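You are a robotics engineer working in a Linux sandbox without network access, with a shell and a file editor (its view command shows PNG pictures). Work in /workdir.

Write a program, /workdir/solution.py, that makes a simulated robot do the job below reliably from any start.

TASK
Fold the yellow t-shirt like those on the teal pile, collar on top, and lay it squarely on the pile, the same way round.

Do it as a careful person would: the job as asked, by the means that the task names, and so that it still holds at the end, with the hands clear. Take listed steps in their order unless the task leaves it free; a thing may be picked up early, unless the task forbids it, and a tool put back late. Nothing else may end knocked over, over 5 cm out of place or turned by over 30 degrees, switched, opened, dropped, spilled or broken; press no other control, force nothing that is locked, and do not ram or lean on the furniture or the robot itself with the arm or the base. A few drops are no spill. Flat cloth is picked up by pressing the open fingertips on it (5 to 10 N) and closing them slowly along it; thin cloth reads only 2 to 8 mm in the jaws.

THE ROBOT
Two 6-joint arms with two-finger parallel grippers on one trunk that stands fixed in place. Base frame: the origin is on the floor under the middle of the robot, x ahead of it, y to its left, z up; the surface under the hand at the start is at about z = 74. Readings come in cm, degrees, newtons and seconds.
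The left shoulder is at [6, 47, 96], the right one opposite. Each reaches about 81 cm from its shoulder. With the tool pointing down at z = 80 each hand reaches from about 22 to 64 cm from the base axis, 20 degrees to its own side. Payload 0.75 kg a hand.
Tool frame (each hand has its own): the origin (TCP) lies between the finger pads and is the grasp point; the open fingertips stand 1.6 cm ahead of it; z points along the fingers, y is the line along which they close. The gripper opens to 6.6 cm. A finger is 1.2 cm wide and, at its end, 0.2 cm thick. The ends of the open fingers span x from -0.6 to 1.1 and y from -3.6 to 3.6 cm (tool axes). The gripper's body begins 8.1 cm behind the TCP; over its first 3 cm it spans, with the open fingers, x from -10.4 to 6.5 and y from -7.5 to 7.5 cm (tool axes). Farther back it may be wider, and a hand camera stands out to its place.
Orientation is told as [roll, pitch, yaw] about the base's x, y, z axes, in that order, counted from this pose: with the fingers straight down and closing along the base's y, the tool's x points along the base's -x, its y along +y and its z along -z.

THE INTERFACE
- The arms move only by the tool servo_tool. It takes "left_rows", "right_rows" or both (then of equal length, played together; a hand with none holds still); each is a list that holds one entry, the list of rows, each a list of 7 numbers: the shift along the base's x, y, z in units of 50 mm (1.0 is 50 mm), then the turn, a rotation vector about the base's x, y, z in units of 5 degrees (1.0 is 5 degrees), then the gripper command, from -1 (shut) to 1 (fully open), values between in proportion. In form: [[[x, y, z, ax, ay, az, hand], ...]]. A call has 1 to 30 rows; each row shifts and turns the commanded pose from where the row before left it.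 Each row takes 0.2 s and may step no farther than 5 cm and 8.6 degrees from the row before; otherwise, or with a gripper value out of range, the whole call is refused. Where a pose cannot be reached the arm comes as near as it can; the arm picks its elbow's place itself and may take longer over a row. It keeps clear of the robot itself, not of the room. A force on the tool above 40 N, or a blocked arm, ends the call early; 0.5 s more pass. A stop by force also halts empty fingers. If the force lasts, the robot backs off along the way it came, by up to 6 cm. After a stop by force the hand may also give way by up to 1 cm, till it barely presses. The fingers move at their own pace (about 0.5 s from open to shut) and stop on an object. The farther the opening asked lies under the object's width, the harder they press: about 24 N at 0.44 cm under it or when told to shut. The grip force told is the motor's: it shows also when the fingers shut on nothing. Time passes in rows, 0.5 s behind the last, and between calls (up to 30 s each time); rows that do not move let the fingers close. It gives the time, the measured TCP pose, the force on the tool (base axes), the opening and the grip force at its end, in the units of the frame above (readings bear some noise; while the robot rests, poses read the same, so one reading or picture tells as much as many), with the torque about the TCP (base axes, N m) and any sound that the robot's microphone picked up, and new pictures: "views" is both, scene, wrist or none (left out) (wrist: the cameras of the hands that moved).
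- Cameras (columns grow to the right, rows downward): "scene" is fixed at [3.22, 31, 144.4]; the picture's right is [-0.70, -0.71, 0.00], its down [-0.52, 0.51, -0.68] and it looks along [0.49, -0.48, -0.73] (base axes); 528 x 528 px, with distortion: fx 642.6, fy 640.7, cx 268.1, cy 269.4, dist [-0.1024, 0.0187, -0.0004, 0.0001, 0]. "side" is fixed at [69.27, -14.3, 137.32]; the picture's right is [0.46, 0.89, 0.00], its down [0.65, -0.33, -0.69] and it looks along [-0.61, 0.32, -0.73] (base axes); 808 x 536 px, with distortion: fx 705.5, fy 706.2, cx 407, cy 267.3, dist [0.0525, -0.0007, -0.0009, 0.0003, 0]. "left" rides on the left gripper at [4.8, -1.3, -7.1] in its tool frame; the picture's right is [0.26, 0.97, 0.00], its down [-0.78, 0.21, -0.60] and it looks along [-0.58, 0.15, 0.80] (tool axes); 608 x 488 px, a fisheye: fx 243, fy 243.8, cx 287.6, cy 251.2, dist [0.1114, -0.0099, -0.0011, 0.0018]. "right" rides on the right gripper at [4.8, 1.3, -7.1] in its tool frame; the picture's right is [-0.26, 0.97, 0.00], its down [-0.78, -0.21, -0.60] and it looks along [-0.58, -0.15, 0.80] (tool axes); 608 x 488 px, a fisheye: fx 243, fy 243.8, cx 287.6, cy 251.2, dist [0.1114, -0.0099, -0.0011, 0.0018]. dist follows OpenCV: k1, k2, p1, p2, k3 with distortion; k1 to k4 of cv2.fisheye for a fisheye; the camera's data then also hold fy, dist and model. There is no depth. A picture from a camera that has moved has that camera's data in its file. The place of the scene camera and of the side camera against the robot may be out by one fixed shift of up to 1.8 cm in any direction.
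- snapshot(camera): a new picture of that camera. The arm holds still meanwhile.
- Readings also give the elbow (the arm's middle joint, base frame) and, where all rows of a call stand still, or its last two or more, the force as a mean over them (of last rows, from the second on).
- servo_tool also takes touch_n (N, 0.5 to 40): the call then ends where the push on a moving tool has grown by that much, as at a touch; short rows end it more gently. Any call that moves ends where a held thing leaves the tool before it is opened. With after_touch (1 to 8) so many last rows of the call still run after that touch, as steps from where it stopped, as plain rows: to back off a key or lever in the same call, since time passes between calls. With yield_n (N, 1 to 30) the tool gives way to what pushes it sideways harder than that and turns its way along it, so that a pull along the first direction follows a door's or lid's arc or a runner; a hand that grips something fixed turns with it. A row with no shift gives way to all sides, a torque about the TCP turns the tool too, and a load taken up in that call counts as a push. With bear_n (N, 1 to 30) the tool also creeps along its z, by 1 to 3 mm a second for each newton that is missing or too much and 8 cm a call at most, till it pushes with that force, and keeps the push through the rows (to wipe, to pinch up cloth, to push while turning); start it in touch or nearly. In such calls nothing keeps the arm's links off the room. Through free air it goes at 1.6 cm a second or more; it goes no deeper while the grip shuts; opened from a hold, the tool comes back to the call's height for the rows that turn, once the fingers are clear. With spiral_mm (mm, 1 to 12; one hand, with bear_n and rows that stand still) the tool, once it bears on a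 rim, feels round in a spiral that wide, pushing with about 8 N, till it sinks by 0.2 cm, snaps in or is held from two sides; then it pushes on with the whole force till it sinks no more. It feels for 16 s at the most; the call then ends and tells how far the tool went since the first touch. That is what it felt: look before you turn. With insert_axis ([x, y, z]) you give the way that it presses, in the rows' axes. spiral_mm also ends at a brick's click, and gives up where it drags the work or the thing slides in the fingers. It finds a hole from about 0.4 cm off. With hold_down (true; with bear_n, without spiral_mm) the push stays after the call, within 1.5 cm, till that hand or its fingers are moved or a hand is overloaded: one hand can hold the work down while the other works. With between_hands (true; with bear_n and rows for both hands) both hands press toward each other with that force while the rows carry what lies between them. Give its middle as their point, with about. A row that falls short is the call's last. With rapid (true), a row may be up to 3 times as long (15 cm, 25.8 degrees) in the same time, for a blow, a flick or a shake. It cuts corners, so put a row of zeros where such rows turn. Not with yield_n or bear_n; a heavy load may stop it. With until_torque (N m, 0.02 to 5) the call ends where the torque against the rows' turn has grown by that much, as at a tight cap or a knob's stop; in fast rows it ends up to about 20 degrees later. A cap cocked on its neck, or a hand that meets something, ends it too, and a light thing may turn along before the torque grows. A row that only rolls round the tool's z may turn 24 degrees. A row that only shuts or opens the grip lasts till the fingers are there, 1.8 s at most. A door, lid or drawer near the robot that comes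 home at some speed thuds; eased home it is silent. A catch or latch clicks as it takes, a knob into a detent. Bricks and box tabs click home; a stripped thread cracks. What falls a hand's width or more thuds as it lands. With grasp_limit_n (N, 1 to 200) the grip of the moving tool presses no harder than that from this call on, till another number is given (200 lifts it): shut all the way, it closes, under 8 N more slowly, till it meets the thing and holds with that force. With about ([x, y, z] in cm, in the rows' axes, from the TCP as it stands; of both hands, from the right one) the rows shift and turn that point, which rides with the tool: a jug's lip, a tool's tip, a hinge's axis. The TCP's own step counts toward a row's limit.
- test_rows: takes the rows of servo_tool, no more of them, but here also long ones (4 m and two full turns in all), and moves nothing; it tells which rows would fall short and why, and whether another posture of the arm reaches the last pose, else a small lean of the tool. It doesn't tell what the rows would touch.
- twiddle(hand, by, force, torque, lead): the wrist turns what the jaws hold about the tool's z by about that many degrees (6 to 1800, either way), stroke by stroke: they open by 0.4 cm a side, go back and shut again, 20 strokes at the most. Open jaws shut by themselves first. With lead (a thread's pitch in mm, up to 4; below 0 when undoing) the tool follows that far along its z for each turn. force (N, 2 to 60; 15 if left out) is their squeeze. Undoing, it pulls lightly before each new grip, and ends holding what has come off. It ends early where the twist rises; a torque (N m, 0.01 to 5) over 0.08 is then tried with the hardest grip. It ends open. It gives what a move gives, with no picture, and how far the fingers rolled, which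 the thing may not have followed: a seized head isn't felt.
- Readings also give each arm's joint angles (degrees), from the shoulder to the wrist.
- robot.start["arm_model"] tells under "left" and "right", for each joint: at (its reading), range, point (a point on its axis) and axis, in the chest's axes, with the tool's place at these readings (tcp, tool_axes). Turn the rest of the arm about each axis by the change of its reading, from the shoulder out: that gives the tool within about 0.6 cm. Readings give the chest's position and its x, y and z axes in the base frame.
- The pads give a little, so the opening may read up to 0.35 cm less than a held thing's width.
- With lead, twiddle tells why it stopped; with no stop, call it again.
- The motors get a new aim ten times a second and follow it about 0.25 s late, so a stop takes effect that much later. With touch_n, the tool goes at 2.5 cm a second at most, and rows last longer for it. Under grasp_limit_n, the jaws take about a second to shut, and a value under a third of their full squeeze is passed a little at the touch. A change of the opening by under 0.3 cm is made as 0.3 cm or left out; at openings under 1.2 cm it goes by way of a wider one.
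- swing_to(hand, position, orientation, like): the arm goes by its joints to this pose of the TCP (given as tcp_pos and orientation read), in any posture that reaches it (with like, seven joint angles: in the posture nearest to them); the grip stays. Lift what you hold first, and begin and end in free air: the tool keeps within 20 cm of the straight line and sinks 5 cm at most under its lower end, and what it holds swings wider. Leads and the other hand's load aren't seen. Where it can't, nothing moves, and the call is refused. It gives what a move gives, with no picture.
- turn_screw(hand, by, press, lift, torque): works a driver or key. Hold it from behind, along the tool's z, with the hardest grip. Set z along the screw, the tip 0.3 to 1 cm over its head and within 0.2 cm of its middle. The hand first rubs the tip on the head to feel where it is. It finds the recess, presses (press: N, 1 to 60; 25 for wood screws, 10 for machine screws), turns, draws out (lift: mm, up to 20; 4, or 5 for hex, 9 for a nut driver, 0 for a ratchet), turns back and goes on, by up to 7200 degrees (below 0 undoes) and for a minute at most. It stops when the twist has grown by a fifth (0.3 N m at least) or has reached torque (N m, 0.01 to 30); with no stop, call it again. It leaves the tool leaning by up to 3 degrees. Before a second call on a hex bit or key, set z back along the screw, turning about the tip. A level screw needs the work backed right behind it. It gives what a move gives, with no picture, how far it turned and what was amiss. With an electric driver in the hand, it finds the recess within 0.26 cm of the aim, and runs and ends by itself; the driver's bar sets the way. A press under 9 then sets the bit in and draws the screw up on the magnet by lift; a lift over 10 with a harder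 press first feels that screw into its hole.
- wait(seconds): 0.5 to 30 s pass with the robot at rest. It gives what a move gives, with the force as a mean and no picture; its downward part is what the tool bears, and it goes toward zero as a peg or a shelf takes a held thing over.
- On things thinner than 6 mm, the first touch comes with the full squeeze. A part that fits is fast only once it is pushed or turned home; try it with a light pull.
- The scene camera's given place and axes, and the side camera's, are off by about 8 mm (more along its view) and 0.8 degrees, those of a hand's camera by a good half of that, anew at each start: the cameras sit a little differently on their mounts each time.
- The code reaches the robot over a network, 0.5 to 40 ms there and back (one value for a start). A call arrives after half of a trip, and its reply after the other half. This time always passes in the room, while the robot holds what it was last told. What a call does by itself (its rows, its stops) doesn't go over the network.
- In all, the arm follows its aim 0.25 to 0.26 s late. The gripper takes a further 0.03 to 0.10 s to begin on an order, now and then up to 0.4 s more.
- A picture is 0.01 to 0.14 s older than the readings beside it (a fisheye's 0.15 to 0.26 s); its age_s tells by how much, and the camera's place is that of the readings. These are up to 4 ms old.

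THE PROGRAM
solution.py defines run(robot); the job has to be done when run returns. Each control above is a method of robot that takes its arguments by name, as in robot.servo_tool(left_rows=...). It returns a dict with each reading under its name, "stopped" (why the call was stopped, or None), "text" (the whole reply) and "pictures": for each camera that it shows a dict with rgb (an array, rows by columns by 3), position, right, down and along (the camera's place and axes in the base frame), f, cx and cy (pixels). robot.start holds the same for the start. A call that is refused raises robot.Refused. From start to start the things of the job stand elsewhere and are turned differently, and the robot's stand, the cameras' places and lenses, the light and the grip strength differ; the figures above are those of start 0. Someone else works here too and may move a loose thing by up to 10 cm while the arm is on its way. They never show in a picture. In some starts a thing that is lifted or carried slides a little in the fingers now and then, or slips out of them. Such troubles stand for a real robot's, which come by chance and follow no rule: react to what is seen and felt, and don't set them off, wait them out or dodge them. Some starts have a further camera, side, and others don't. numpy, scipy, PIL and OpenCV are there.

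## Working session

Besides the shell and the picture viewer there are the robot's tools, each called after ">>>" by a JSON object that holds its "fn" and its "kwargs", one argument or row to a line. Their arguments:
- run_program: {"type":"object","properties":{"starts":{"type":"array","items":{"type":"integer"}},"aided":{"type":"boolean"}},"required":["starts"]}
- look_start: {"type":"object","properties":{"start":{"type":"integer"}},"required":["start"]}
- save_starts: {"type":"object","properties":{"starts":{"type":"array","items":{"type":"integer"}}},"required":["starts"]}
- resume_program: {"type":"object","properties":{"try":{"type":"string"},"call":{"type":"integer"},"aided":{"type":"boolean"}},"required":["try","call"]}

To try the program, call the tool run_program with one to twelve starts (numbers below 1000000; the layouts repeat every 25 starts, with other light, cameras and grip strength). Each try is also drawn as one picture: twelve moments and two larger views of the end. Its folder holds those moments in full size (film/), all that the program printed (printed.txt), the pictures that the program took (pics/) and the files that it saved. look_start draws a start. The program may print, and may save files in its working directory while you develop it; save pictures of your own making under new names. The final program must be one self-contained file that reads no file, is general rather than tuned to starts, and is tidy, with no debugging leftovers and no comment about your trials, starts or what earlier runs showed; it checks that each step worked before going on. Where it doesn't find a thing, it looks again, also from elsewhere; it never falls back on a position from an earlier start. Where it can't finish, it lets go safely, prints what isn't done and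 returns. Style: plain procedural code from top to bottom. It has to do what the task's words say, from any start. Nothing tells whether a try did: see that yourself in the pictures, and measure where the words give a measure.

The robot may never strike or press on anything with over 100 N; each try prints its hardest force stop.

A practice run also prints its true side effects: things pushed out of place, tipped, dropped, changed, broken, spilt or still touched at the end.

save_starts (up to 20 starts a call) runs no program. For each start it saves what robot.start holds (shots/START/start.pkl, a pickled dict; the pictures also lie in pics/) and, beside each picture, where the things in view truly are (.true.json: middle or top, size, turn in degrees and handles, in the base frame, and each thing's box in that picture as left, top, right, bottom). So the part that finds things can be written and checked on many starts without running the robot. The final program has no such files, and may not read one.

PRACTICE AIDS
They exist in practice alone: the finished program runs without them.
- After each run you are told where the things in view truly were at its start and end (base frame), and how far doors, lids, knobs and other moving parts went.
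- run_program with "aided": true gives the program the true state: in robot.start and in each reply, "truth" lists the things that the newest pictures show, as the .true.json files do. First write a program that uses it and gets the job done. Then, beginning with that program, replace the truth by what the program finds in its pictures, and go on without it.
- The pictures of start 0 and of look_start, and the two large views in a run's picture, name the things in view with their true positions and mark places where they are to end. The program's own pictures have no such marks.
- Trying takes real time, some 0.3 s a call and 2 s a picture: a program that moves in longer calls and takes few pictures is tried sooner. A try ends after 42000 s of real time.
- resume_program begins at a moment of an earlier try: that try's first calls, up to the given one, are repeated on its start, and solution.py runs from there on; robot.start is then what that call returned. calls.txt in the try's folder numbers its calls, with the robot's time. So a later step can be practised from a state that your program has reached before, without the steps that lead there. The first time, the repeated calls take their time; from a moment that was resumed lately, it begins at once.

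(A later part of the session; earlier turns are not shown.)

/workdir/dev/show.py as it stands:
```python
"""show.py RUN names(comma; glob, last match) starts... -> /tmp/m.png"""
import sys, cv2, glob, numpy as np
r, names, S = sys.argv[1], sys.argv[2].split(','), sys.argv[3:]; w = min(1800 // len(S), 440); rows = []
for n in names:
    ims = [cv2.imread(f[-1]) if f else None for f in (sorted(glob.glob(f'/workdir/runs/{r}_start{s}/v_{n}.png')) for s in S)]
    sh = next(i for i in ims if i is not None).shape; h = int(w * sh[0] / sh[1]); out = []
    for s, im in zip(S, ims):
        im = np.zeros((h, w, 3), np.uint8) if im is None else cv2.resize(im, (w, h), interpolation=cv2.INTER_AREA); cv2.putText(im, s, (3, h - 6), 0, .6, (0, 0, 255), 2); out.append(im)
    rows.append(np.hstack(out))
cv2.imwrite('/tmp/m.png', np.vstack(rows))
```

>>> {"fn": "run_program", "kwargs": {
  "starts": [932,901,904,906,908,909,913,915,918,919,922,924]
}}

```text
start 932: the program ran to its end; ended at 327 s after 215 calls; force stops 0; side effects: none; picture: runs/084_start932/film.png
truly, at the start (base frame, cm): yellow t-shirt middle [42.9, 1.9, 74.2], its own corners (two of the hem, then the upper outer ends) [[18.5, -12.7, 74.2], [21.2, 20.4, 74.2], [56.4, 26.2, 74.3], [52.3, -24.1, 74.3]], the middle of its top edge [63.1, 0.3, 74.2], 100% lying open; folded teal t-shirt middle [38.7, -39.4, 77.1], turned -81.0 degrees; folded teal t-shirt middle [40.0, -39.5, 75.0], turned -84.0 degrees
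truly, at the end (base frame, cm): yellow t-shirt middle [37.0, -39.7, 79.4], its own corners (two of the hem, then the upper outer ends) [[47.5, -33.4, 79.7], [49.5, -41.6, 79.2], [33.9, -39.3, 78.6], [41.3, -43.8, 79.7]], the middle of its top edge [46.3, -37.4, 79.2], 27% lying open; folded teal t-shirt middle [38.9, -39.6, 77.1], turned -82.0 degrees; folded teal t-shirt middle [40.2, -38.9, 75.0], turned -83.0 degrees
The shirt is folded to 21.9 x 19.1 cm and lies on the pile, turned by 2 degrees, its edges within 1.4 cm of the pile's.

start 901: the program ran to its end; ended at 339 s after 228 calls; force stops 0; side effects: none; picture: runs/084_start901/film.png
truly, at the start (base frame, cm): yellow t-shirt middle [42.6, 10.3, 74.2], its own corners (two of the hem, then the upper outer ends) [[18.4, -4.8, 74.2], [20.6, 28.4, 74.2], [55.7, 34.7, 74.3], [52.4, -15.7, 74.3]], the middle of its top edge [62.8, 8.9, 74.2], 100% lying open; folded teal t-shirt middle [49.2, -30.9, 77.1], turned -86.0 degrees
truly, at the end (base frame, cm): yellow t-shirt middle [47.8, -30.6, 79.2], its own corners (two of the hem, then the upper outer ends) [[58.6, -24.6, 79.5], [59.6, -30.9, 79.3], [47.6, -26.9, 78.9], [50.3, -35.7, 80.2]], the middle of its top edge [57.6, -30.7, 79.0], 29% lying open; folded teal t-shirt middle [49.4, -30.7, 77.1], turned -85.0 degrees; folded teal t-shirt middle [49.7, -30.0, 75.0], turned -84.0 degrees
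The shirt is folded to 21.8 x 20.1 cm and lies on the pile, turned by 3 degrees, its edges within 1.3 cm of the pile's.

start 904: the program ran to its end; ended at 320 s after 213 calls; force stops 0; side effects: none; picture: runs/084_start904/film.png
truly, at the start (base frame, cm): yellow t-shirt middle [42.1, 5.8, 74.2], its own corners (two of the hem, then the upper outer ends) [[18.8, -10.7, 74.2], [19.1, 22.6, 74.2], [53.8, 30.9, 74.3], [53.4, -19.5, 74.3]], the middle of its top edge [62.4, 5.6, 74.2], 100% lying open; folded teal t-shirt middle [35.4, -31.5, 77.1], turned -99.0 degrees; folded teal t-shirt middle [36.3, -33.0, 75.0], turned -101.0 degrees
truly, at the end (base frame, cm): yellow t-shirt middle [34.6, -31.3, 79.3], its own corners (two of the hem, then the upper outer ends) [[45.6, -27.1, 79.2], [45.2, -34.1, 79.1], [35.1, -29.3, 78.6], [37.2, -36.3, 79.5]], the middle of its top edge [44.7, -31.9, 78.8], 28% lying open; folded teal t-shirt middle [35.6, -31.0, 77.1], turned -93.0 degrees; folded teal t-shirt middle [36.7, -31.3, 75.0], turned -93.0 degrees
The shirt is folded to 21.5 x 20.6 cm and lies on the pile, turned by 2 degrees, its edges within 1.3 cm of the pile's.

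start 906: the program ran to its end; ended at 325 s after 214 calls; force stops 0; side effects: none; picture: runs/084_start906/film.png
truly, at the start (base frame, cm): yellow t-shirt middle [43.5, 6.5, 74.2], its own corners (two of the hem, then the upper outer ends) [[20.5, -10.3, 74.2], [20.2, 22.9, 74.2], [54.8, 31.8, 74.3], [55.2, -18.6, 74.3]], the middle of its top edge [63.8, 6.7, 74.2], 100% lying open; folded teal t-shirt middle [50.3, -36.5, 77.1], turned -104.0 degrees; folded teal t-shirt middle [51.0, -37.7, 75.0], turned -107.0 degrees
truly, at the end (base frame, cm): yellow t-shirt middle [48.9, -35.9, 79.4], its own corners (two of the hem, then the upper outer ends) [[60.1, -38.8, 79.0], [58.6, -41.0, 79.1], [51.3, -31.7, 79.0], [47.6, -27.7, 79.8]], the middle of its top edge [59.2, -38.3, 79.3], 25% lying open; folded teal t-shirt middle [50.5, -36.8, 77.1], turned -103.0 degrees; folded teal t-shirt middle [50.6, -37.6, 75.0], turned -101.0 degrees
The shirt is folded to 21.0 x 17.4 cm and lies on the pile, turned by -4 degrees, its edges within 0.9 cm of the pile's.

start 908: the program ran to its end; ended at 340 s after 228 calls; force stops 0; side effects: none; picture: runs/084_start908/film.png
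truly, at the start (base frame, cm): yellow t-shirt middle [42.7, 8.5, 74.2], its own corners (two of the hem, then the upper outer ends) [[21.0, -10.1, 74.2], [18.2, 23.1, 74.2], [52.0, 34.6, 74.3], [56.2, -15.7, 74.3]], the middle of its top edge [62.9, 10.1, 74.2], 100% lying open; folded teal t-shirt middle [43.1, -33.2, 77.1], turned -97.0 degrees; folded teal t-shirt middle [43.9, -34.7, 75.0], turned -100.0 degrees
truly, at the end (base frame, cm): yellow t-shirt middle [41.5, -32.9, 79.3], its own corners (two of the hem, then the upper outer ends) [[52.9, -31.1, 79.7], [52.3, -37.5, 79.2], [41.6, -30.4, 78.6], [44.1, -37.0, 79.7]], the middle of its top edge [50.9, -34.5, 78.7], 28% lying open; folded teal t-shirt middle [42.3, -33.5, 77.1], turned -99.0 degrees; folded teal t-shirt middle [43.2, -34.3, 75.0], turned -100.0 degrees
The shirt is folded to 21.3 x 19.8 cm and lies on the pile, turned by 1 degrees, its edges within 0.7 cm of the pile's.

start 909: the program ran to its end; ended at 321 s after 214 calls; force stops 0; side effects: none; picture: runs/084_start909/film.png
truly, at the start (base frame, cm): yellow t-shirt middle [43.0, 3.5, 74.2], its own corners (two of the hem, then the upper outer ends) [[18.3, -10.8, 74.2], [21.6, 22.4, 74.2], [56.9, 27.5, 74.3], [52.0, -22.7, 74.3]], the middle of its top edge [63.2, 1.6, 74.2], 100% lying open; folded teal t-shirt middle [46.7, -40.4, 77.1], turned -61.0 degrees; folded teal t-shirt middle [47.9, -40.9, 75.0], turned -63.0 degrees
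truly, at the end (base frame, cm): yellow t-shirt middle [45.2, -41.4, 79.3], its own corners (two of the hem, then the upper outer ends) [[52.6, -32.6, 79.1], [57.6, -39.5, 79.4], [44.0, -37.6, 78.8], [48.3, -43.7, 79.3]], the middle of its top edge [54.0, -36.9, 78.7], 30% lying open; folded teal t-shirt middle [46.4, -40.9, 77.1], turned -62.0 degrees; folded teal t-shirt middle [46.7, -41.0, 75.0], turned -63.0 degrees
The shirt is folded to 21.3 x 20.1 cm and lies on the pile, turned by 1 degrees, its edges within 1.1 cm of the pile's.

start 913: the program ran to its end; ended at 343 s after 214 calls; force stops 0; side effects: none; picture: runs/084_start913/film.png
truly, at the start (base frame, cm): yellow t-shirt middle [44.8, 7.7, 74.2], its own corners (two of the hem, then the upper outer ends) [[21.2, -8.3, 74.2], [22.1, 25.0, 74.2], [57.0, 32.6, 74.3], [55.6, -17.9, 74.3]], the middle of its top edge [65.1, 7.1, 74.2], 100% lying open; folded teal t-shirt middle [36.3, -34.7, 77.1], turned -109.0 degrees; folded teal t-shirt middle [36.9, -35.6, 75.0], turned -112.0 degrees
truly, at the end (base frame, cm): yellow t-shirt middle [35.7, -34.3, 79.3], its own corners (two of the hem, then the upper outer ends) [[48.4, -34.0, 79.8], [45.5, -41.9, 79.0], [38.0, -30.5, 79.0], [35.6, -40.1, 80.6]], the middle of its top edge [44.6, -37.5, 78.8], 28% lying open; folded teal t-shirt middle [36.9, -34.8, 77.1], turned -109.0 degrees; folded teal t-shirt middle [37.8, -35.3, 75.0], turned -109.0 degrees
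The shirt is folded to 21.9 x 19.1 cm and lies on the pile, turned by -0 degrees, its edges within 0.6 cm of the pile's.

start 915: the program ran to its end; ended at 348 s after 228 calls; force stops 0; side effects: none; picture: runs/084_start915/film.png
truly, at the start (base frame, cm): yellow t-shirt middle [42.1, -0.4, 74.2], its own corners (two of the hem, then the upper outer ends) [[20.0, -18.4, 74.2], [18.0, 14.9, 74.2], [52.1, 25.5, 74.3], [55.1, -24.9, 74.3]], the middle of its top edge [62.4, 0.8, 74.2], 100% lying open; folded teal t-shirt middle [36.6, -46.7, 77.1], turned -110.0 degrees; folded teal t-shirt middle [37.2, -47.5, 75.0], turned -112.0 degrees
truly, at the end (base frame, cm): yellow t-shirt middle [34.8, -46.1, 79.3], its own corners (two of the hem, then the upper outer ends) [[47.4, -45.6, 79.5], [44.5, -53.7, 79.3], [38.0, -41.2, 80.2], [32.9, -47.1, 78.6]], the middle of its top edge [43.7, -49.8, 78.7], 29% lying open; folded teal t-shirt middle [35.9, -46.6, 77.1], turned -111.0 degrees; folded teal t-shirt middle [36.9, -46.8, 75.0], turned -112.0 degrees
The shirt is folded to 21.8 x 19.6 cm and lies on the pile, turned by 0 degrees, its edges within 1.1 cm of the pile's.

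start 918: the program ran to its end; ended at 348 s after 229 calls; force stops 0; side effects: none; picture: runs/084_start918/film.png
truly, at the start (base frame, cm): yellow t-shirt middle [45.0, 8.8, 74.2], its own corners (two of the hem, then the upper outer ends) [[19.9, -4.8, 74.2], [24.2, 28.3, 74.2], [59.6, 32.4, 74.3], [53.2, -17.7, 74.3]], the middle of its top edge [65.1, 6.2, 74.2], 100% lying open; folded teal t-shirt middle [46.6, -31.8, 77.1], turned -108.0 degrees; folded teal t-shirt middle [47.2, -32.7, 75.0], turned -110.0 degrees
truly, at the end (base frame, cm): yellow t-shirt middle [44.5, -30.9, 79.3], its own corners (two of the hem, then the upper outer ends) [[57.1, -29.9, 79.9], [55.4, -38.8, 79.8], [44.5, -26.4, 79.0], [46.0, -36.1, 79.5]], the middle of its top edge [53.7, -32.3, 78.9], 29% lying open; folded teal t-shirt middle [46.3, -32.0, 77.1], turned -105.0 degrees; folded teal t-shirt middle [47.3, -32.7, 75.0], turned -106.0 degrees
The shirt is folded to 22.0 x 19.9 cm and lies on the pile, turned by 2 degrees, its edges within 1.0 cm of the pile's.

start 919: the program ran to its end; ended at 355 s after 226 calls; force stops 0; side effects: none; picture: runs/084_start919/film.png
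truly, at the start (base frame, cm): yellow t-shirt middle [43.1, 13.5, 74.2], its own corners (two of the hem, then the upper outer ends) [[21.9, -5.6, 74.2], [18.3, 27.5, 74.2], [51.7, 39.8, 74.3], [57.3, -10.4, 74.3]], the middle of its top edge [63.3, 15.7, 74.2], 100% lying open; folded teal t-shirt middle [35.7, -31.8, 77.1], turned -55.0 degrees; folded teal t-shirt middle [36.9, -32.2, 75.0], turned -58.0 degrees
truly, at the end (base frame, cm): yellow t-shirt middle [34.9, -32.3, 79.3], its own corners (two of the hem, then the upper outer ends) [[43.3, -23.1, 78.9], [46.9, -29.1, 79.5], [34.6, -27.0, 79.1], [39.0, -36.8, 80.3]], the middle of its top edge [43.8, -28.8, 79.3], 29% lying open; folded teal t-shirt middle [36.0, -31.3, 77.1], turned -63.0 degrees; folded teal t-shirt middle [36.3, -31.6, 75.0], turned -64.0 degrees
The shirt is folded to 22.0 x 19.6 cm and lies on the pile, turned by 1 degrees, its edges within 1.0 cm of the pile's.

start 922: the program ran to its end; ended at 378 s after 240 calls; force stops 0; side effects: none; picture: runs/084_start922/film.png
truly, at the start (base frame, cm): yellow t-shirt middle [42.6, 4.6, 74.2], its own corners (two of the hem, then the upper outer ends) [[18.1, -9.9, 74.2], [21.0, 23.3, 74.2], [56.3, 28.8, 74.3], [51.8, -21.5, 74.3]], the middle of its top edge [62.8, 2.8, 74.2], 100% lying open; folded teal t-shirt middle [38.7, -39.8, 77.1], turned -77.0 degrees; folded teal t-shirt middle [40.0, -39.7, 75.0], turned -79.0 degrees
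truly, at the end (base frame, cm): yellow t-shirt middle [36.3, -40.5, 79.2], its own corners (two of the hem, then the upper outer ends) [[46.3, -33.5, 79.5], [48.8, -42.0, 79.3], [35.9, -36.4, 79.0], [38.5, -43.8, 79.3]], the middle of its top edge [45.9, -38.4, 78.7], 29% lying open; folded teal t-shirt middle [38.3, -40.8, 77.1], turned -79.0 degrees; folded teal t-shirt middle [39.8, -39.8, 75.0], turned -79.0 degrees
The shirt is folded to 21.6 x 19.7 cm and lies on the pile, turned by 2 degrees, its edges within 1.4 cm of the pile's.

start 924: the program ran to its end; ended at 350 s after 228 calls; force stops 0; side effects: none; picture: runs/084_start924/film.png
truly, at the start (base frame, cm): yellow t-shirt middle [42.9, 7.4, 74.2], its own corners (two of the hem, then the upper outer ends) [[20.0, -9.6, 74.2], [19.5, 23.7, 74.2], [54.0, 32.8, 74.3], [54.8, -17.6, 74.3]], the middle of its top edge [63.2, 7.7, 74.2], 100% lying open; folded teal t-shirt middle [35.1, -33.6, 77.1], turned -118.0 degrees; folded teal t-shirt middle [35.5, -34.3, 75.0], turned -120.0 degrees
truly, at the end (base frame, cm): yellow t-shirt middle [35.6, -33.6, 79.3], its own corners (two of the hem, then the upper outer ends) [[47.7, -34.6, 79.5], [43.9, -41.7, 79.1], [39.2, -30.0, 79.1], [36.2, -39.6, 79.6]], the middle of its top edge [44.6, -38.2, 79.1], 29% lying open; folded teal t-shirt middle [37.1, -33.9, 77.1], turned -117.0 degrees; folded teal t-shirt middle [37.9, -34.1, 75.0], turned -118.0 degrees
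The shirt is folded to 21.3 x 19.7 cm and lies on the pile, turned by -1 degrees, its edges within 1.4 cm of the pile's.
```

>>> {"fn": "save_starts", "kwargs": {
  "starts": [932,901,904,906,908,909,913,915,918,919,922,924]
}}

```text
shots/932: start.pkl, pics/000_scene.true.json, pics/000_right.true.json, pics/000_left.true.json, pics/000_side.true.json
shots/901: start.pkl, pics/000_scene.true.json, pics/000_right.true.json, pics/000_left.true.json, pics/000_side.true.json
shots/904: start.pkl, pics/000_scene.true.json, pics/000_right.true.json, pics/000_left.true.json, pics/000_side.true.json
shots/906: start.pkl, pics/000_scene.true.json, pics/000_right.true.json, pics/000_left.true.json, pics/000_side.true.json
shots/908: start.pkl, pics/000_scene.true.json, pics/000_right.true.json, pics/000_left.true.json, pics/000_side.true.json
shots/909: start.pkl, pics/000_scene.true.json, pics/000_right.true.json, pics/000_left.true.json, pics/000_side.true.json
shots/913: start.pkl, pics/000_scene.true.json, pics/000_right.true.json, pics/000_left.true.json, pics/000_side.true.json
shots/915: start.pkl, pics/000_scene.true.json, pics/000_right.true.json, pics/000_left.true.json, pics/000_side.true.json
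shots/918: start.pkl, pics/000_scene.true.json, pics/000_right.true.json, pics/000_left.true.json, pics/000_side.true.json
shots/919: start.pkl, pics/000_scene.true.json, pics/000_right.true.json, pics/000_left.true.json, pics/000_side.true.json
shots/922: start.pkl, pics/000_scene.true.json, pics/000_right.true.json, pics/000_left.true.json, pics/000_side.true.json
shots/924: start.pkl, pics/000_scene.true.json, pics/000_right.true.json, pics/000_left.true.json, pics/000_side.true.json
```

```bash
cd /workdir; md5sum solution.py; (OMP_NUM_THREADS=1 python3 dev/replay.py 084 932 901 904 906 908 909 & OMP_NUM_THREADS=1 python3 dev/replay.py 084 913 915 918 919 922 924; wait); python3 dev/show.py 084 'strip*,packet1,load1,load*' 932 901 904 906 908 909
```

```text
7fa1a2f02422d325a3528228abe4ec16  solution.py
932 1.0 pile[39 -40 9] flat flat 58r 59l half half 98l 99r strip 120l 121r packet[34.9 -3 179.2][21.4 18.6] packet[53.1 2.7 48.9][21.2 18.5] pile[39 -40 9] 166r pile[39 -32 -16] pile[39 -22 32] 198l 199r 212l 213r load[38 -22 34][21.8 19.1] rel[-1 0.3] load[43 -39 1] load[38 -40 11]
901 0.8 pile[49 -31 4] flat flat flat 74r 75l half half 115l 116r strip 137l 138r packet[34.6 -3.2 180.8][21 20.5] packet[53.3 2.8 47.5][20.9 20.1] pile[49 -31 4] 180r pile[53 -39 43] pile[39 -23 38] 212l 213r 226l 227r load[38 -23 41][21.8 20.1] rel[-0.6 0.1] load[43 -32 16] load[49 -31 7]
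904 0.9 pile[36 -31 -7] flat flat 58r 59l half half 98l 99r strip 120l 121r packet[34.7 -3.9 179.1][20.8 20 ] packet[53.4 2.8 51 ][20.7 20 ] pile[36 -31 -8] 165r pile[36 -17 15] pile[39 -23 29] 196l 197r 210l 211r load[39 -24 30][21.5 20.6] rel[-0.4 -0.6] load[40 -31 -0] load[36 -31 -2]
906 0.9 pile[51 -36 -12] flat flat 58r 59l half half 98l 99r strip 120l 121r packet[34.6 -2.6 177.8][20.9 17.8] packet[53.8 2.7 52 ][21 17.4] pile[51 -36 -13] 164r pile[51 -48 20] pile[40 -23 32] 197l 198r 211l 212r load[39 -23 28][21.1 17.4] rel[-1.1 -0 ] load[43 -36 -4] load[50 -37 -16]
908 0.8 pile[43 -34 -7] flat flat flat 74r 75l half half 115l 116r strip 136l 137r packet[35 -3.8 180.9][21 19.7] packet[53.7 2.6 49.5][20.9 19.5] pile[43 -34 -7] 179r pile[41 -34 -6] pile[39 -23 33] 211l 212r 225l 226r load[39 -22 34][21.3 19.7] rel[0.1 0.2] load[41 -26 31] load[43 -34 -7]
909 0.9 pile[46 -42 28] flat flat 58r 59l half half 98l 99r strip 120l 121r packet[34.1 -3.4 182 ][21 20.7] packet[53.5 2.9 51.8][20.9 20.1] pile[46 -42 28] 165r pile[49 -40 30] pile[39 -23 33] 197l 198r 211l 212r load[38 -23 34][21.2 20.1] rel[-0.3 0.2] load[42 -33 12] load[46 -42 29]
913 0.9 pile[36 -35 -18] flat flat 57r 58l half half 98l 99r strip 120l 121r packet[34 -3.6 182.1][21.2 19 ] packet[53.5 2.5 51.7][21.1 19 ] pile[36 -35 -19] 164r pile[39 -30 -29] pile[40 -21 21] 196l 197r 210l 211r load[40 -21 21][21.9 19.1] rel[-0.1 0 ] load[40 -36 -20] load[37 -35 -19]
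915 0.9 pile[36 -47 -20] flat flat flat 75l 76r half half 116r 117l strip 137l 138r packet[34.8 3.7 180 ][21.4 20 ] packet[53.3 2.9 52.5][21 19.7] pile[36 -47 -20] 180r pile[41 -33 -7] pile[40 -23 33] 212l 213r 227l 228r load[39 -23 34][21.9 19.6] rel[-0.1 0.2] load[40 -37 -28] load[36 -47 -21]
918 0.9 pile[47 -32 -17] flat flat 58r 59l half half 98l 99r strip strip 136l 137r packet[34 0.2 176.9][21.4 20.1] packet[53.6 2.5 49.2][21.5 19 ] pile[47 -32 -17] 180r pile[46 -43 7] pile[40 -23 31] 212l 213r 227l 228r load[39 -23 33][21.9 19.8] rel[-0.7 0.4] load[44 -42 -0] load[46 -32 -12]
919 0.8 pile[36 -32 36] flat flat 58r 59l half half 98l 99r strip 120l 121r packet[34.7 -3.2 181.1][21.5 19.8] packet[53.4 3.3 50.7][21.4 19.4] pile[37 -32 35] 164r pile[43 -38 52] pile[47 -33 46] pile[39 -23 32] 210l 211r 225l 226r load[39 -23 33][22.1 19.6] rel[-0.3 -0.4] load[42 -29 24] load[37 -32 28]
922 0.9 pile[39 -40 13] flat flat 57r 58l half half 98l 99r strip 120l 121r packet[34.3 -3.2 182.6][21.3 19.7] packet[53.3 2.5 49 ][20.9 19.7] pile[39 -40 14] 166r pile[40 -32 -17] pile[39 -22 32] 198l 199r 212l 213r load[38 -22 33][21.6 19.7] rel[-0.8 0.7] load[43 -40 -3] load[37 -39 5] load[36 -31 13] load[38 -41 13]
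924 0.9 pile[35 -34 -28] flat flat flat 74r 75l half half 115l 116r strip 137l 138r packet[34.7 -4 180.3][21 19.7] packet[53.2 3.3 48.7][20.6 19 ] pile[35 -34 -27] 181r pile[37 -18 19] pile[39 -23 29] 211l 212r 225l 226r load[39 -23 27][21.3 19.7] rel[-0.7 -0.2] load[38 -35 -31] load[36 -34 -27]
```

View /tmp/m.png

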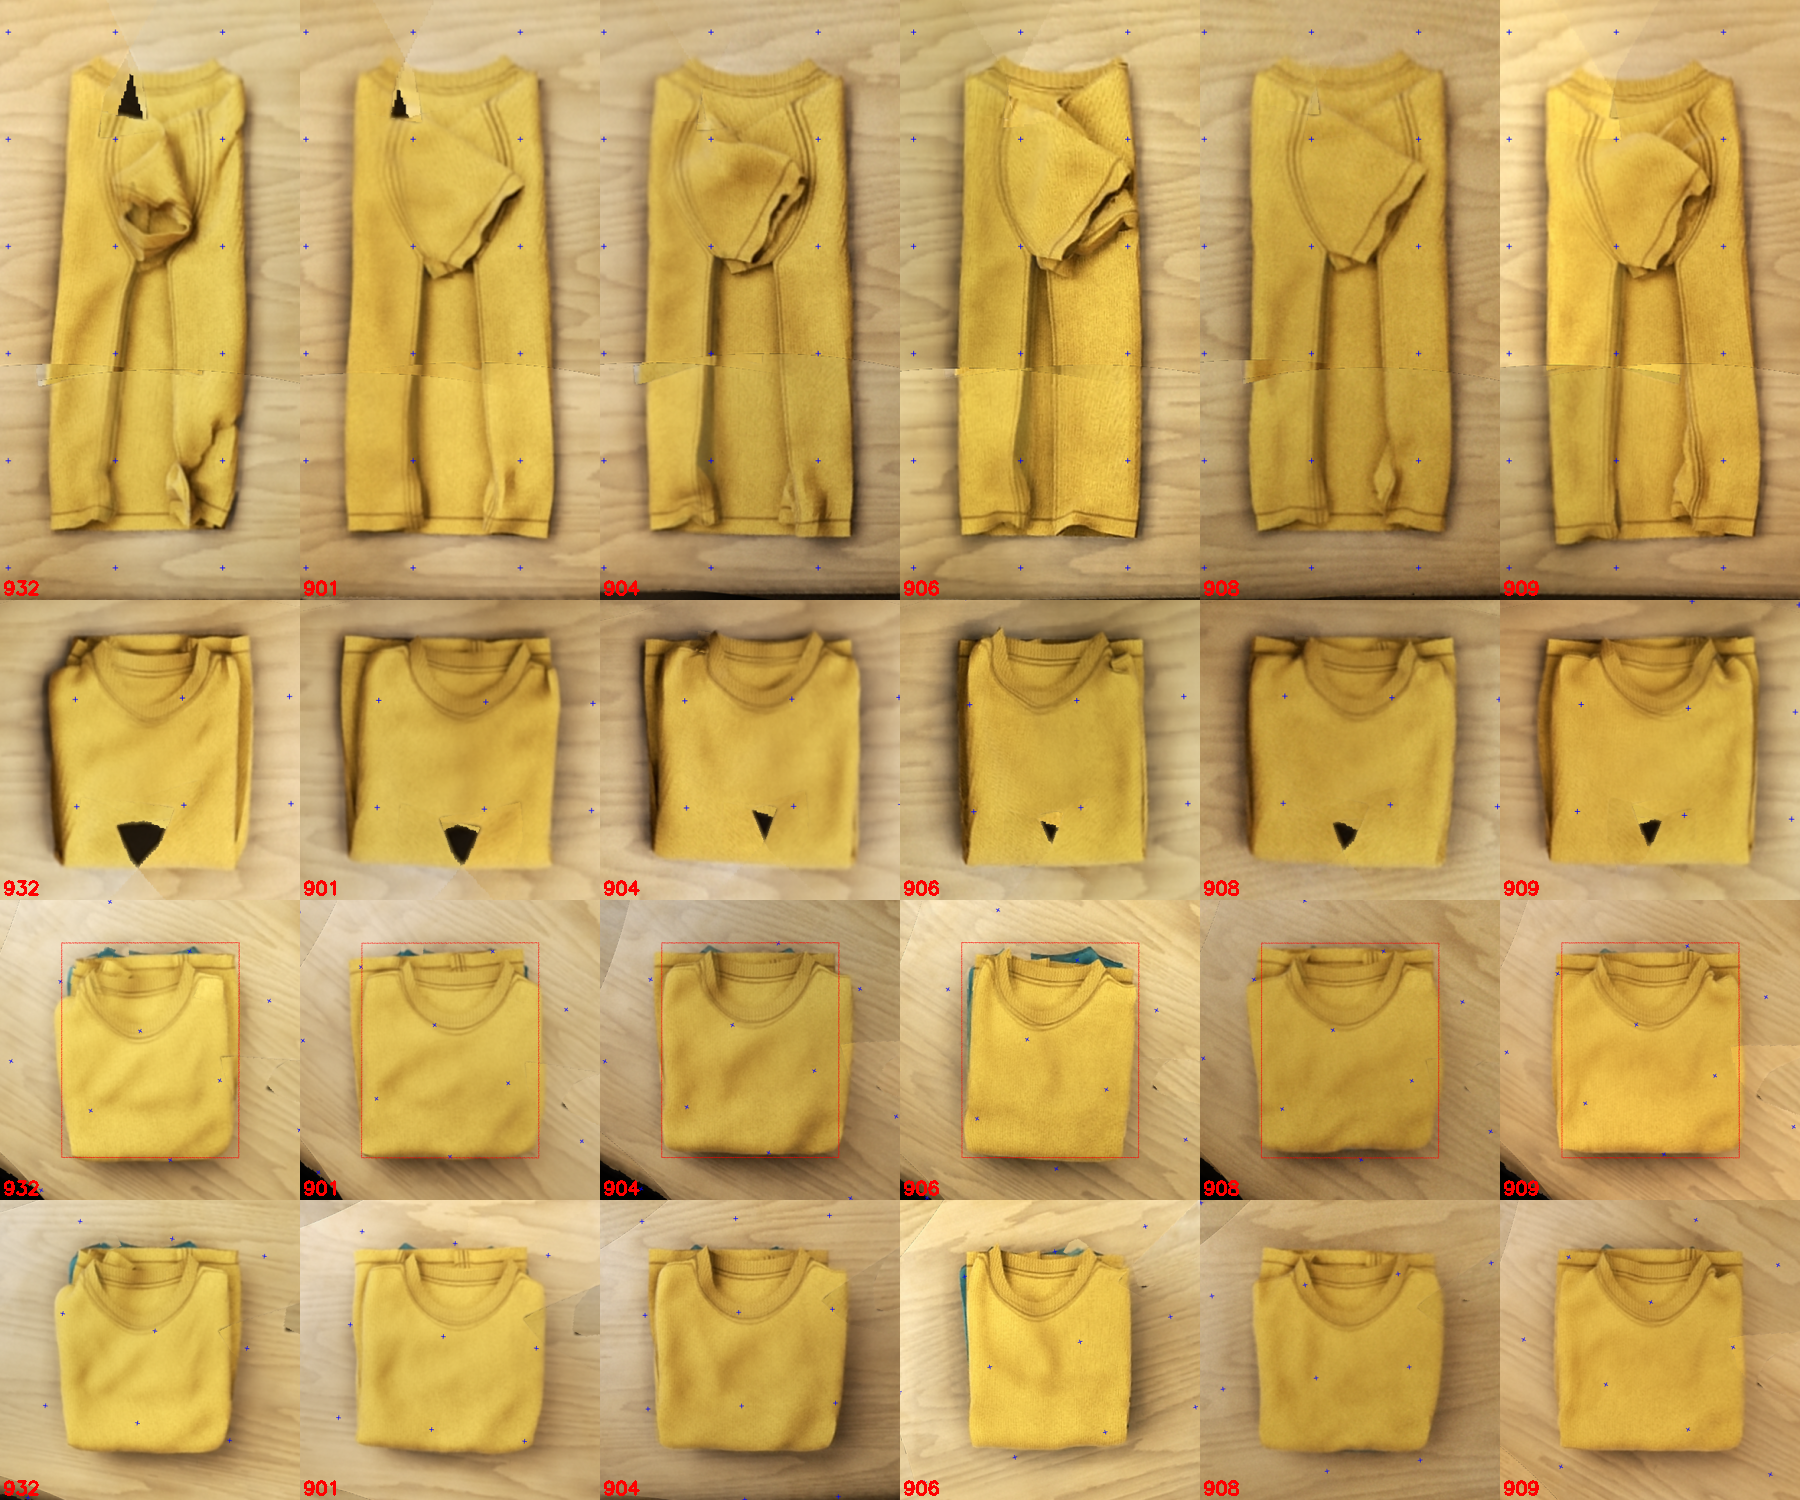

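```bash
cd /workdir && python3 dev/show.py 084 'flat*,half1,half2' 906 932 918 909 && cp /tmp/m.png /tmp/m2.png && python3 dev/show.py 084 'strip*,packet1,load1,load*' 913 915 918 919 922 924; sed -n '44,64p' runs/084_start906/calls.txt | tr '\n' ';'; echo; sed -n '44,64p' runs/084_start909/calls.txt | tr '\n' ';'
```

```text
44 47.9 s servo_tool;45 48.0 s snapshot;46 48.0 s snapshot;47 49.7 s servo_tool;48 52.2 s servo_tool;49 52.3 s snapshot;50 52.3 s snapshot;51 53.7 s servo_tool;52 54.6 s servo_tool;53 56.2 s servo_tool;54 60.5 s servo_tool;55 61.5 s servo_tool;56 64.6 s servo_tool;57 66.0 s servo_tool;58 67.9 s servo_tool;59 71.5 s servo_tool;60 72.8 s servo_tool;61 72.8 s snapshot;62 72.9 s snapshot;63 75.1 s servo_tool;64 75.1 s snapshot;
44 47.3 s servo_tool;45 47.3 s snapshot;46 47.3 s snapshot;47 49.0 s servo_tool;48 51.7 s servo_tool;49 51.7 s snapshot;50 51.7 s snapshot;51 53.2 s servo_tool;52 54.1 s servo_tool;53 55.6 s servo_tool;54 61.6 s servo_tool;55 62.5 s servo_tool;56 65.7 s servo_tool;57 67.0 s servo_tool;58 69.3 s servo_tool;59 72.5 s servo_tool;60 73.8 s servo_tool;61 73.8 s snapshot;62 73.8 s snapshot;63 75.8 s servo_tool;64 75.8 s snapshot;
```

View /tmp/m.png

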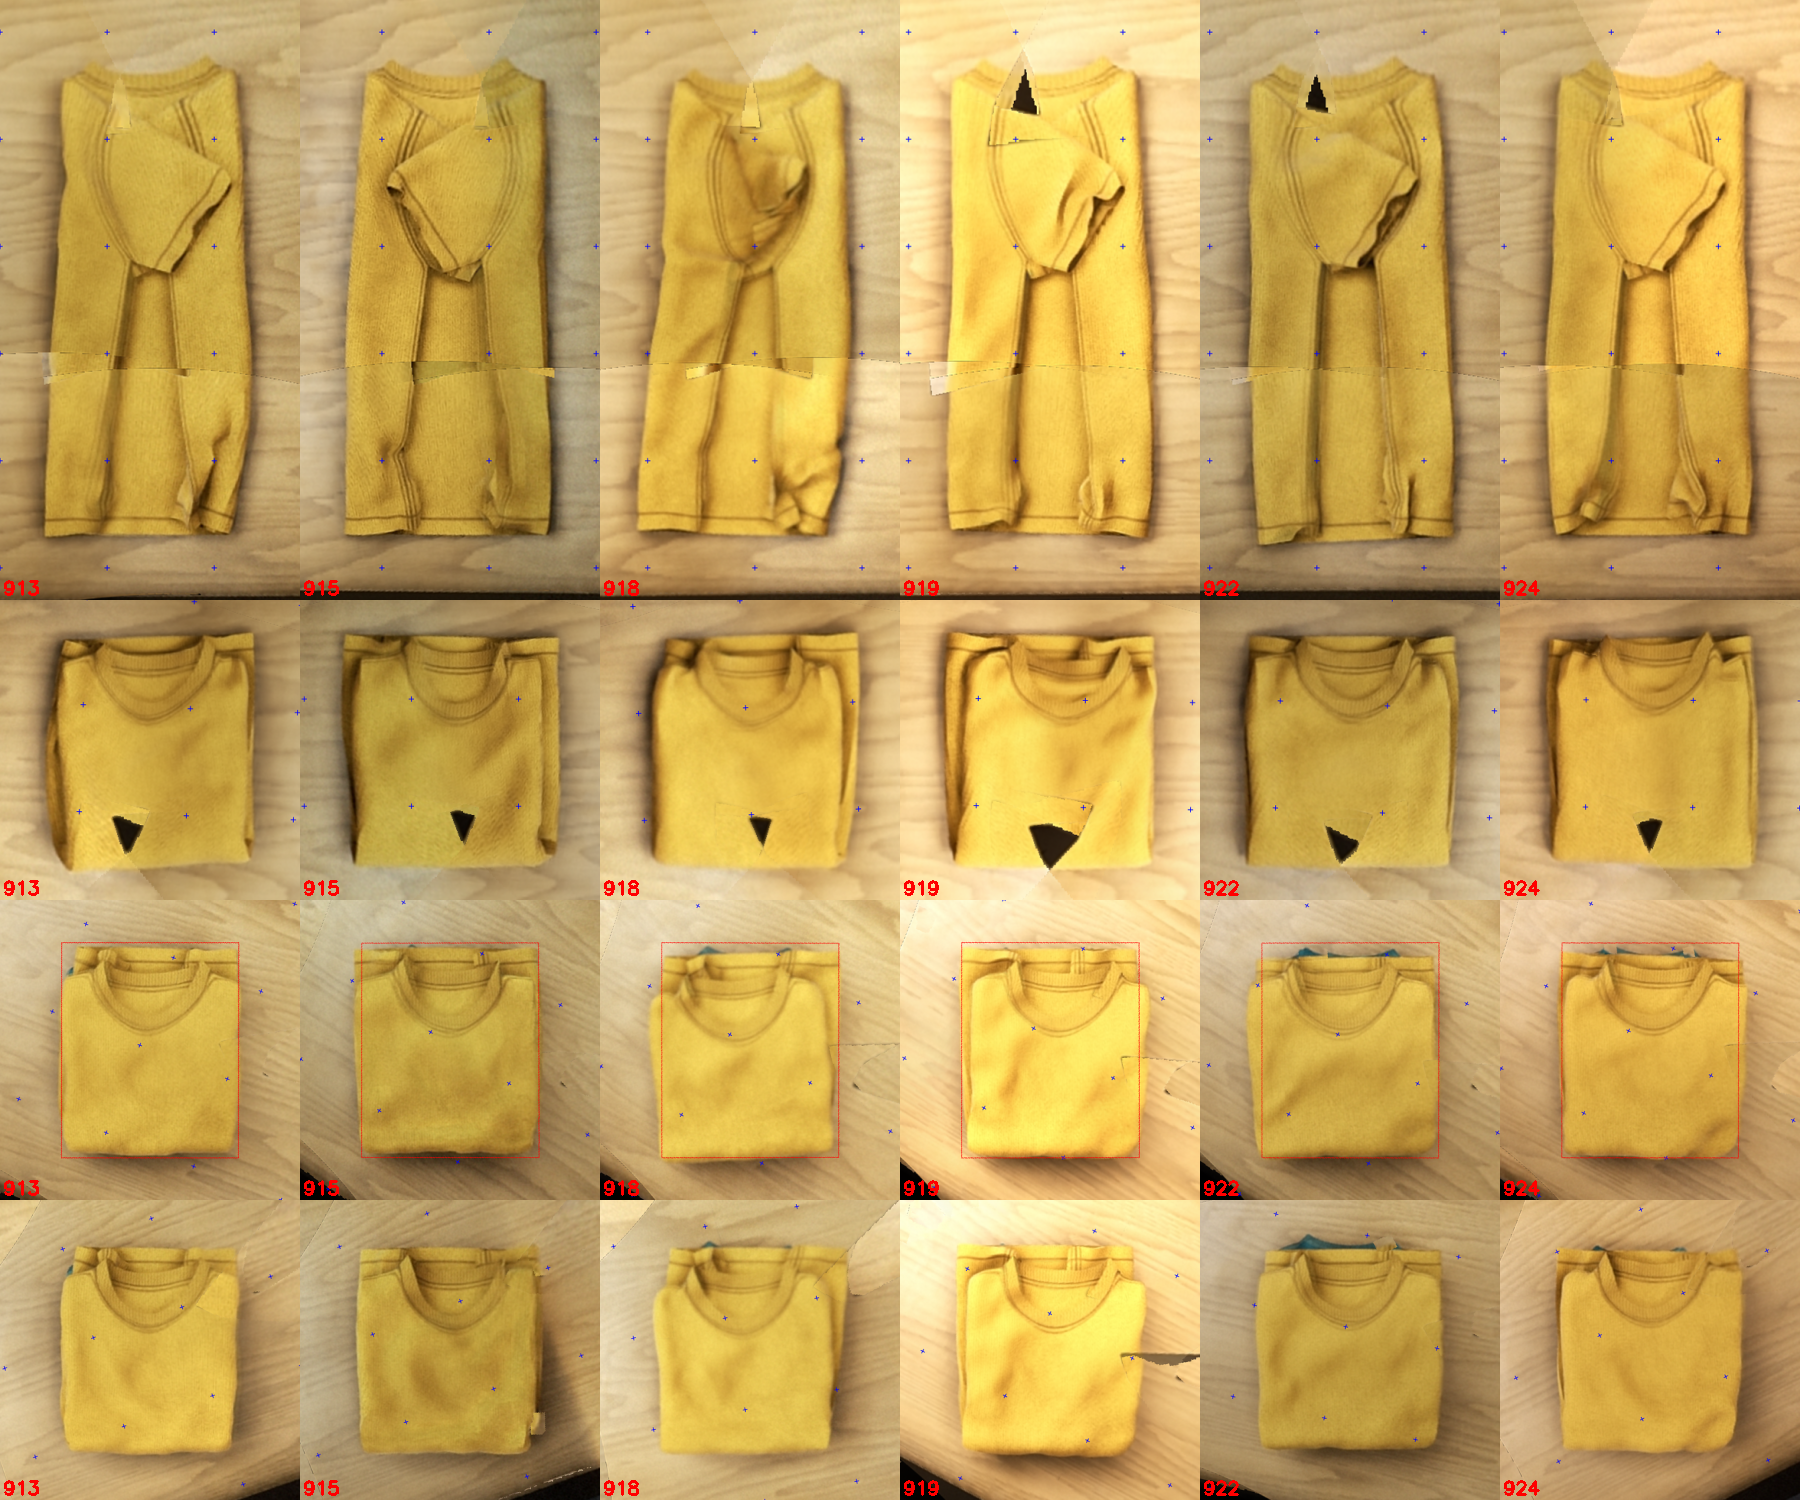

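View /tmp/m2.png

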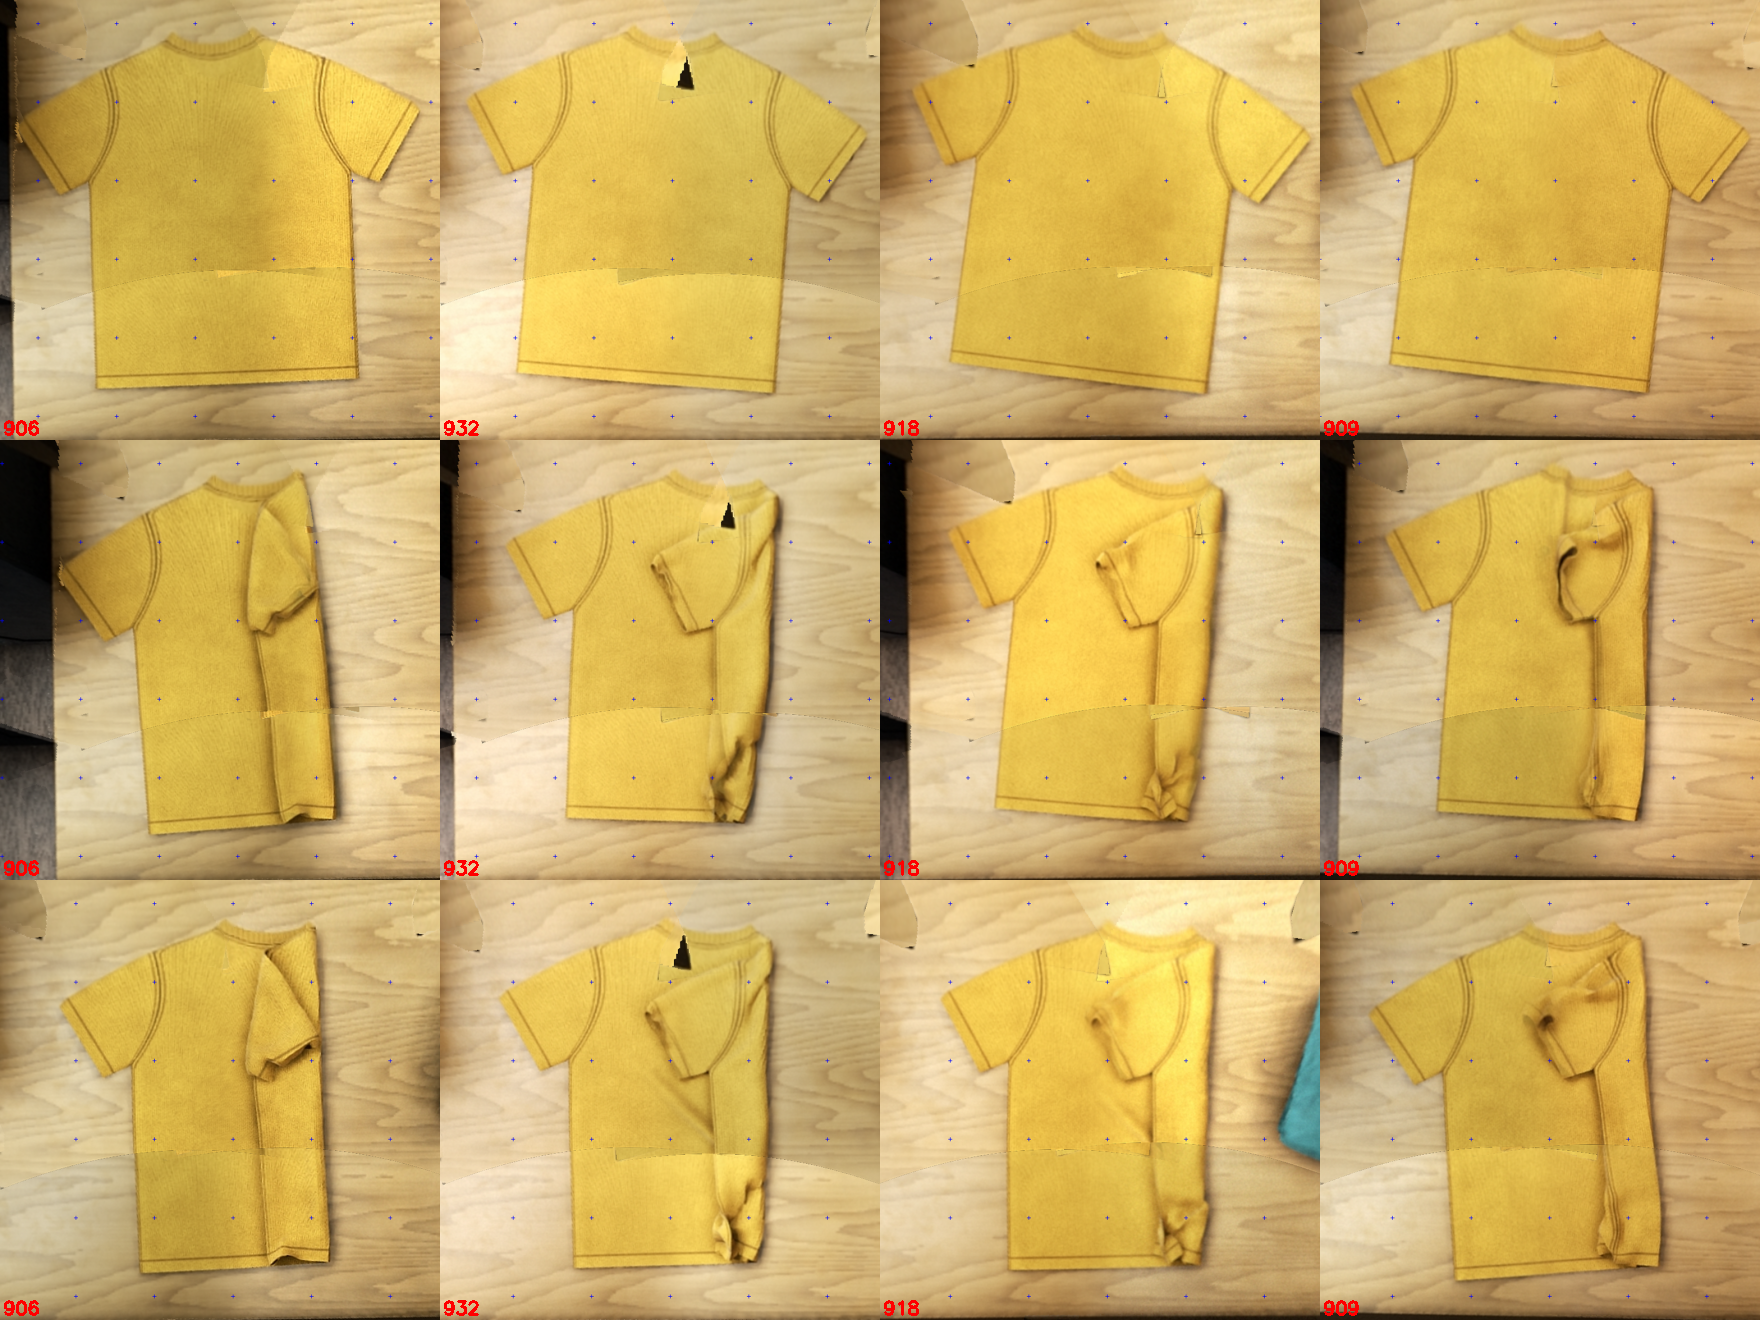

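```bash
cd /workdir; md5sum solution.py
```

```text
7fa1a2f02422d325a3528228abe4ec16  solution.py
```

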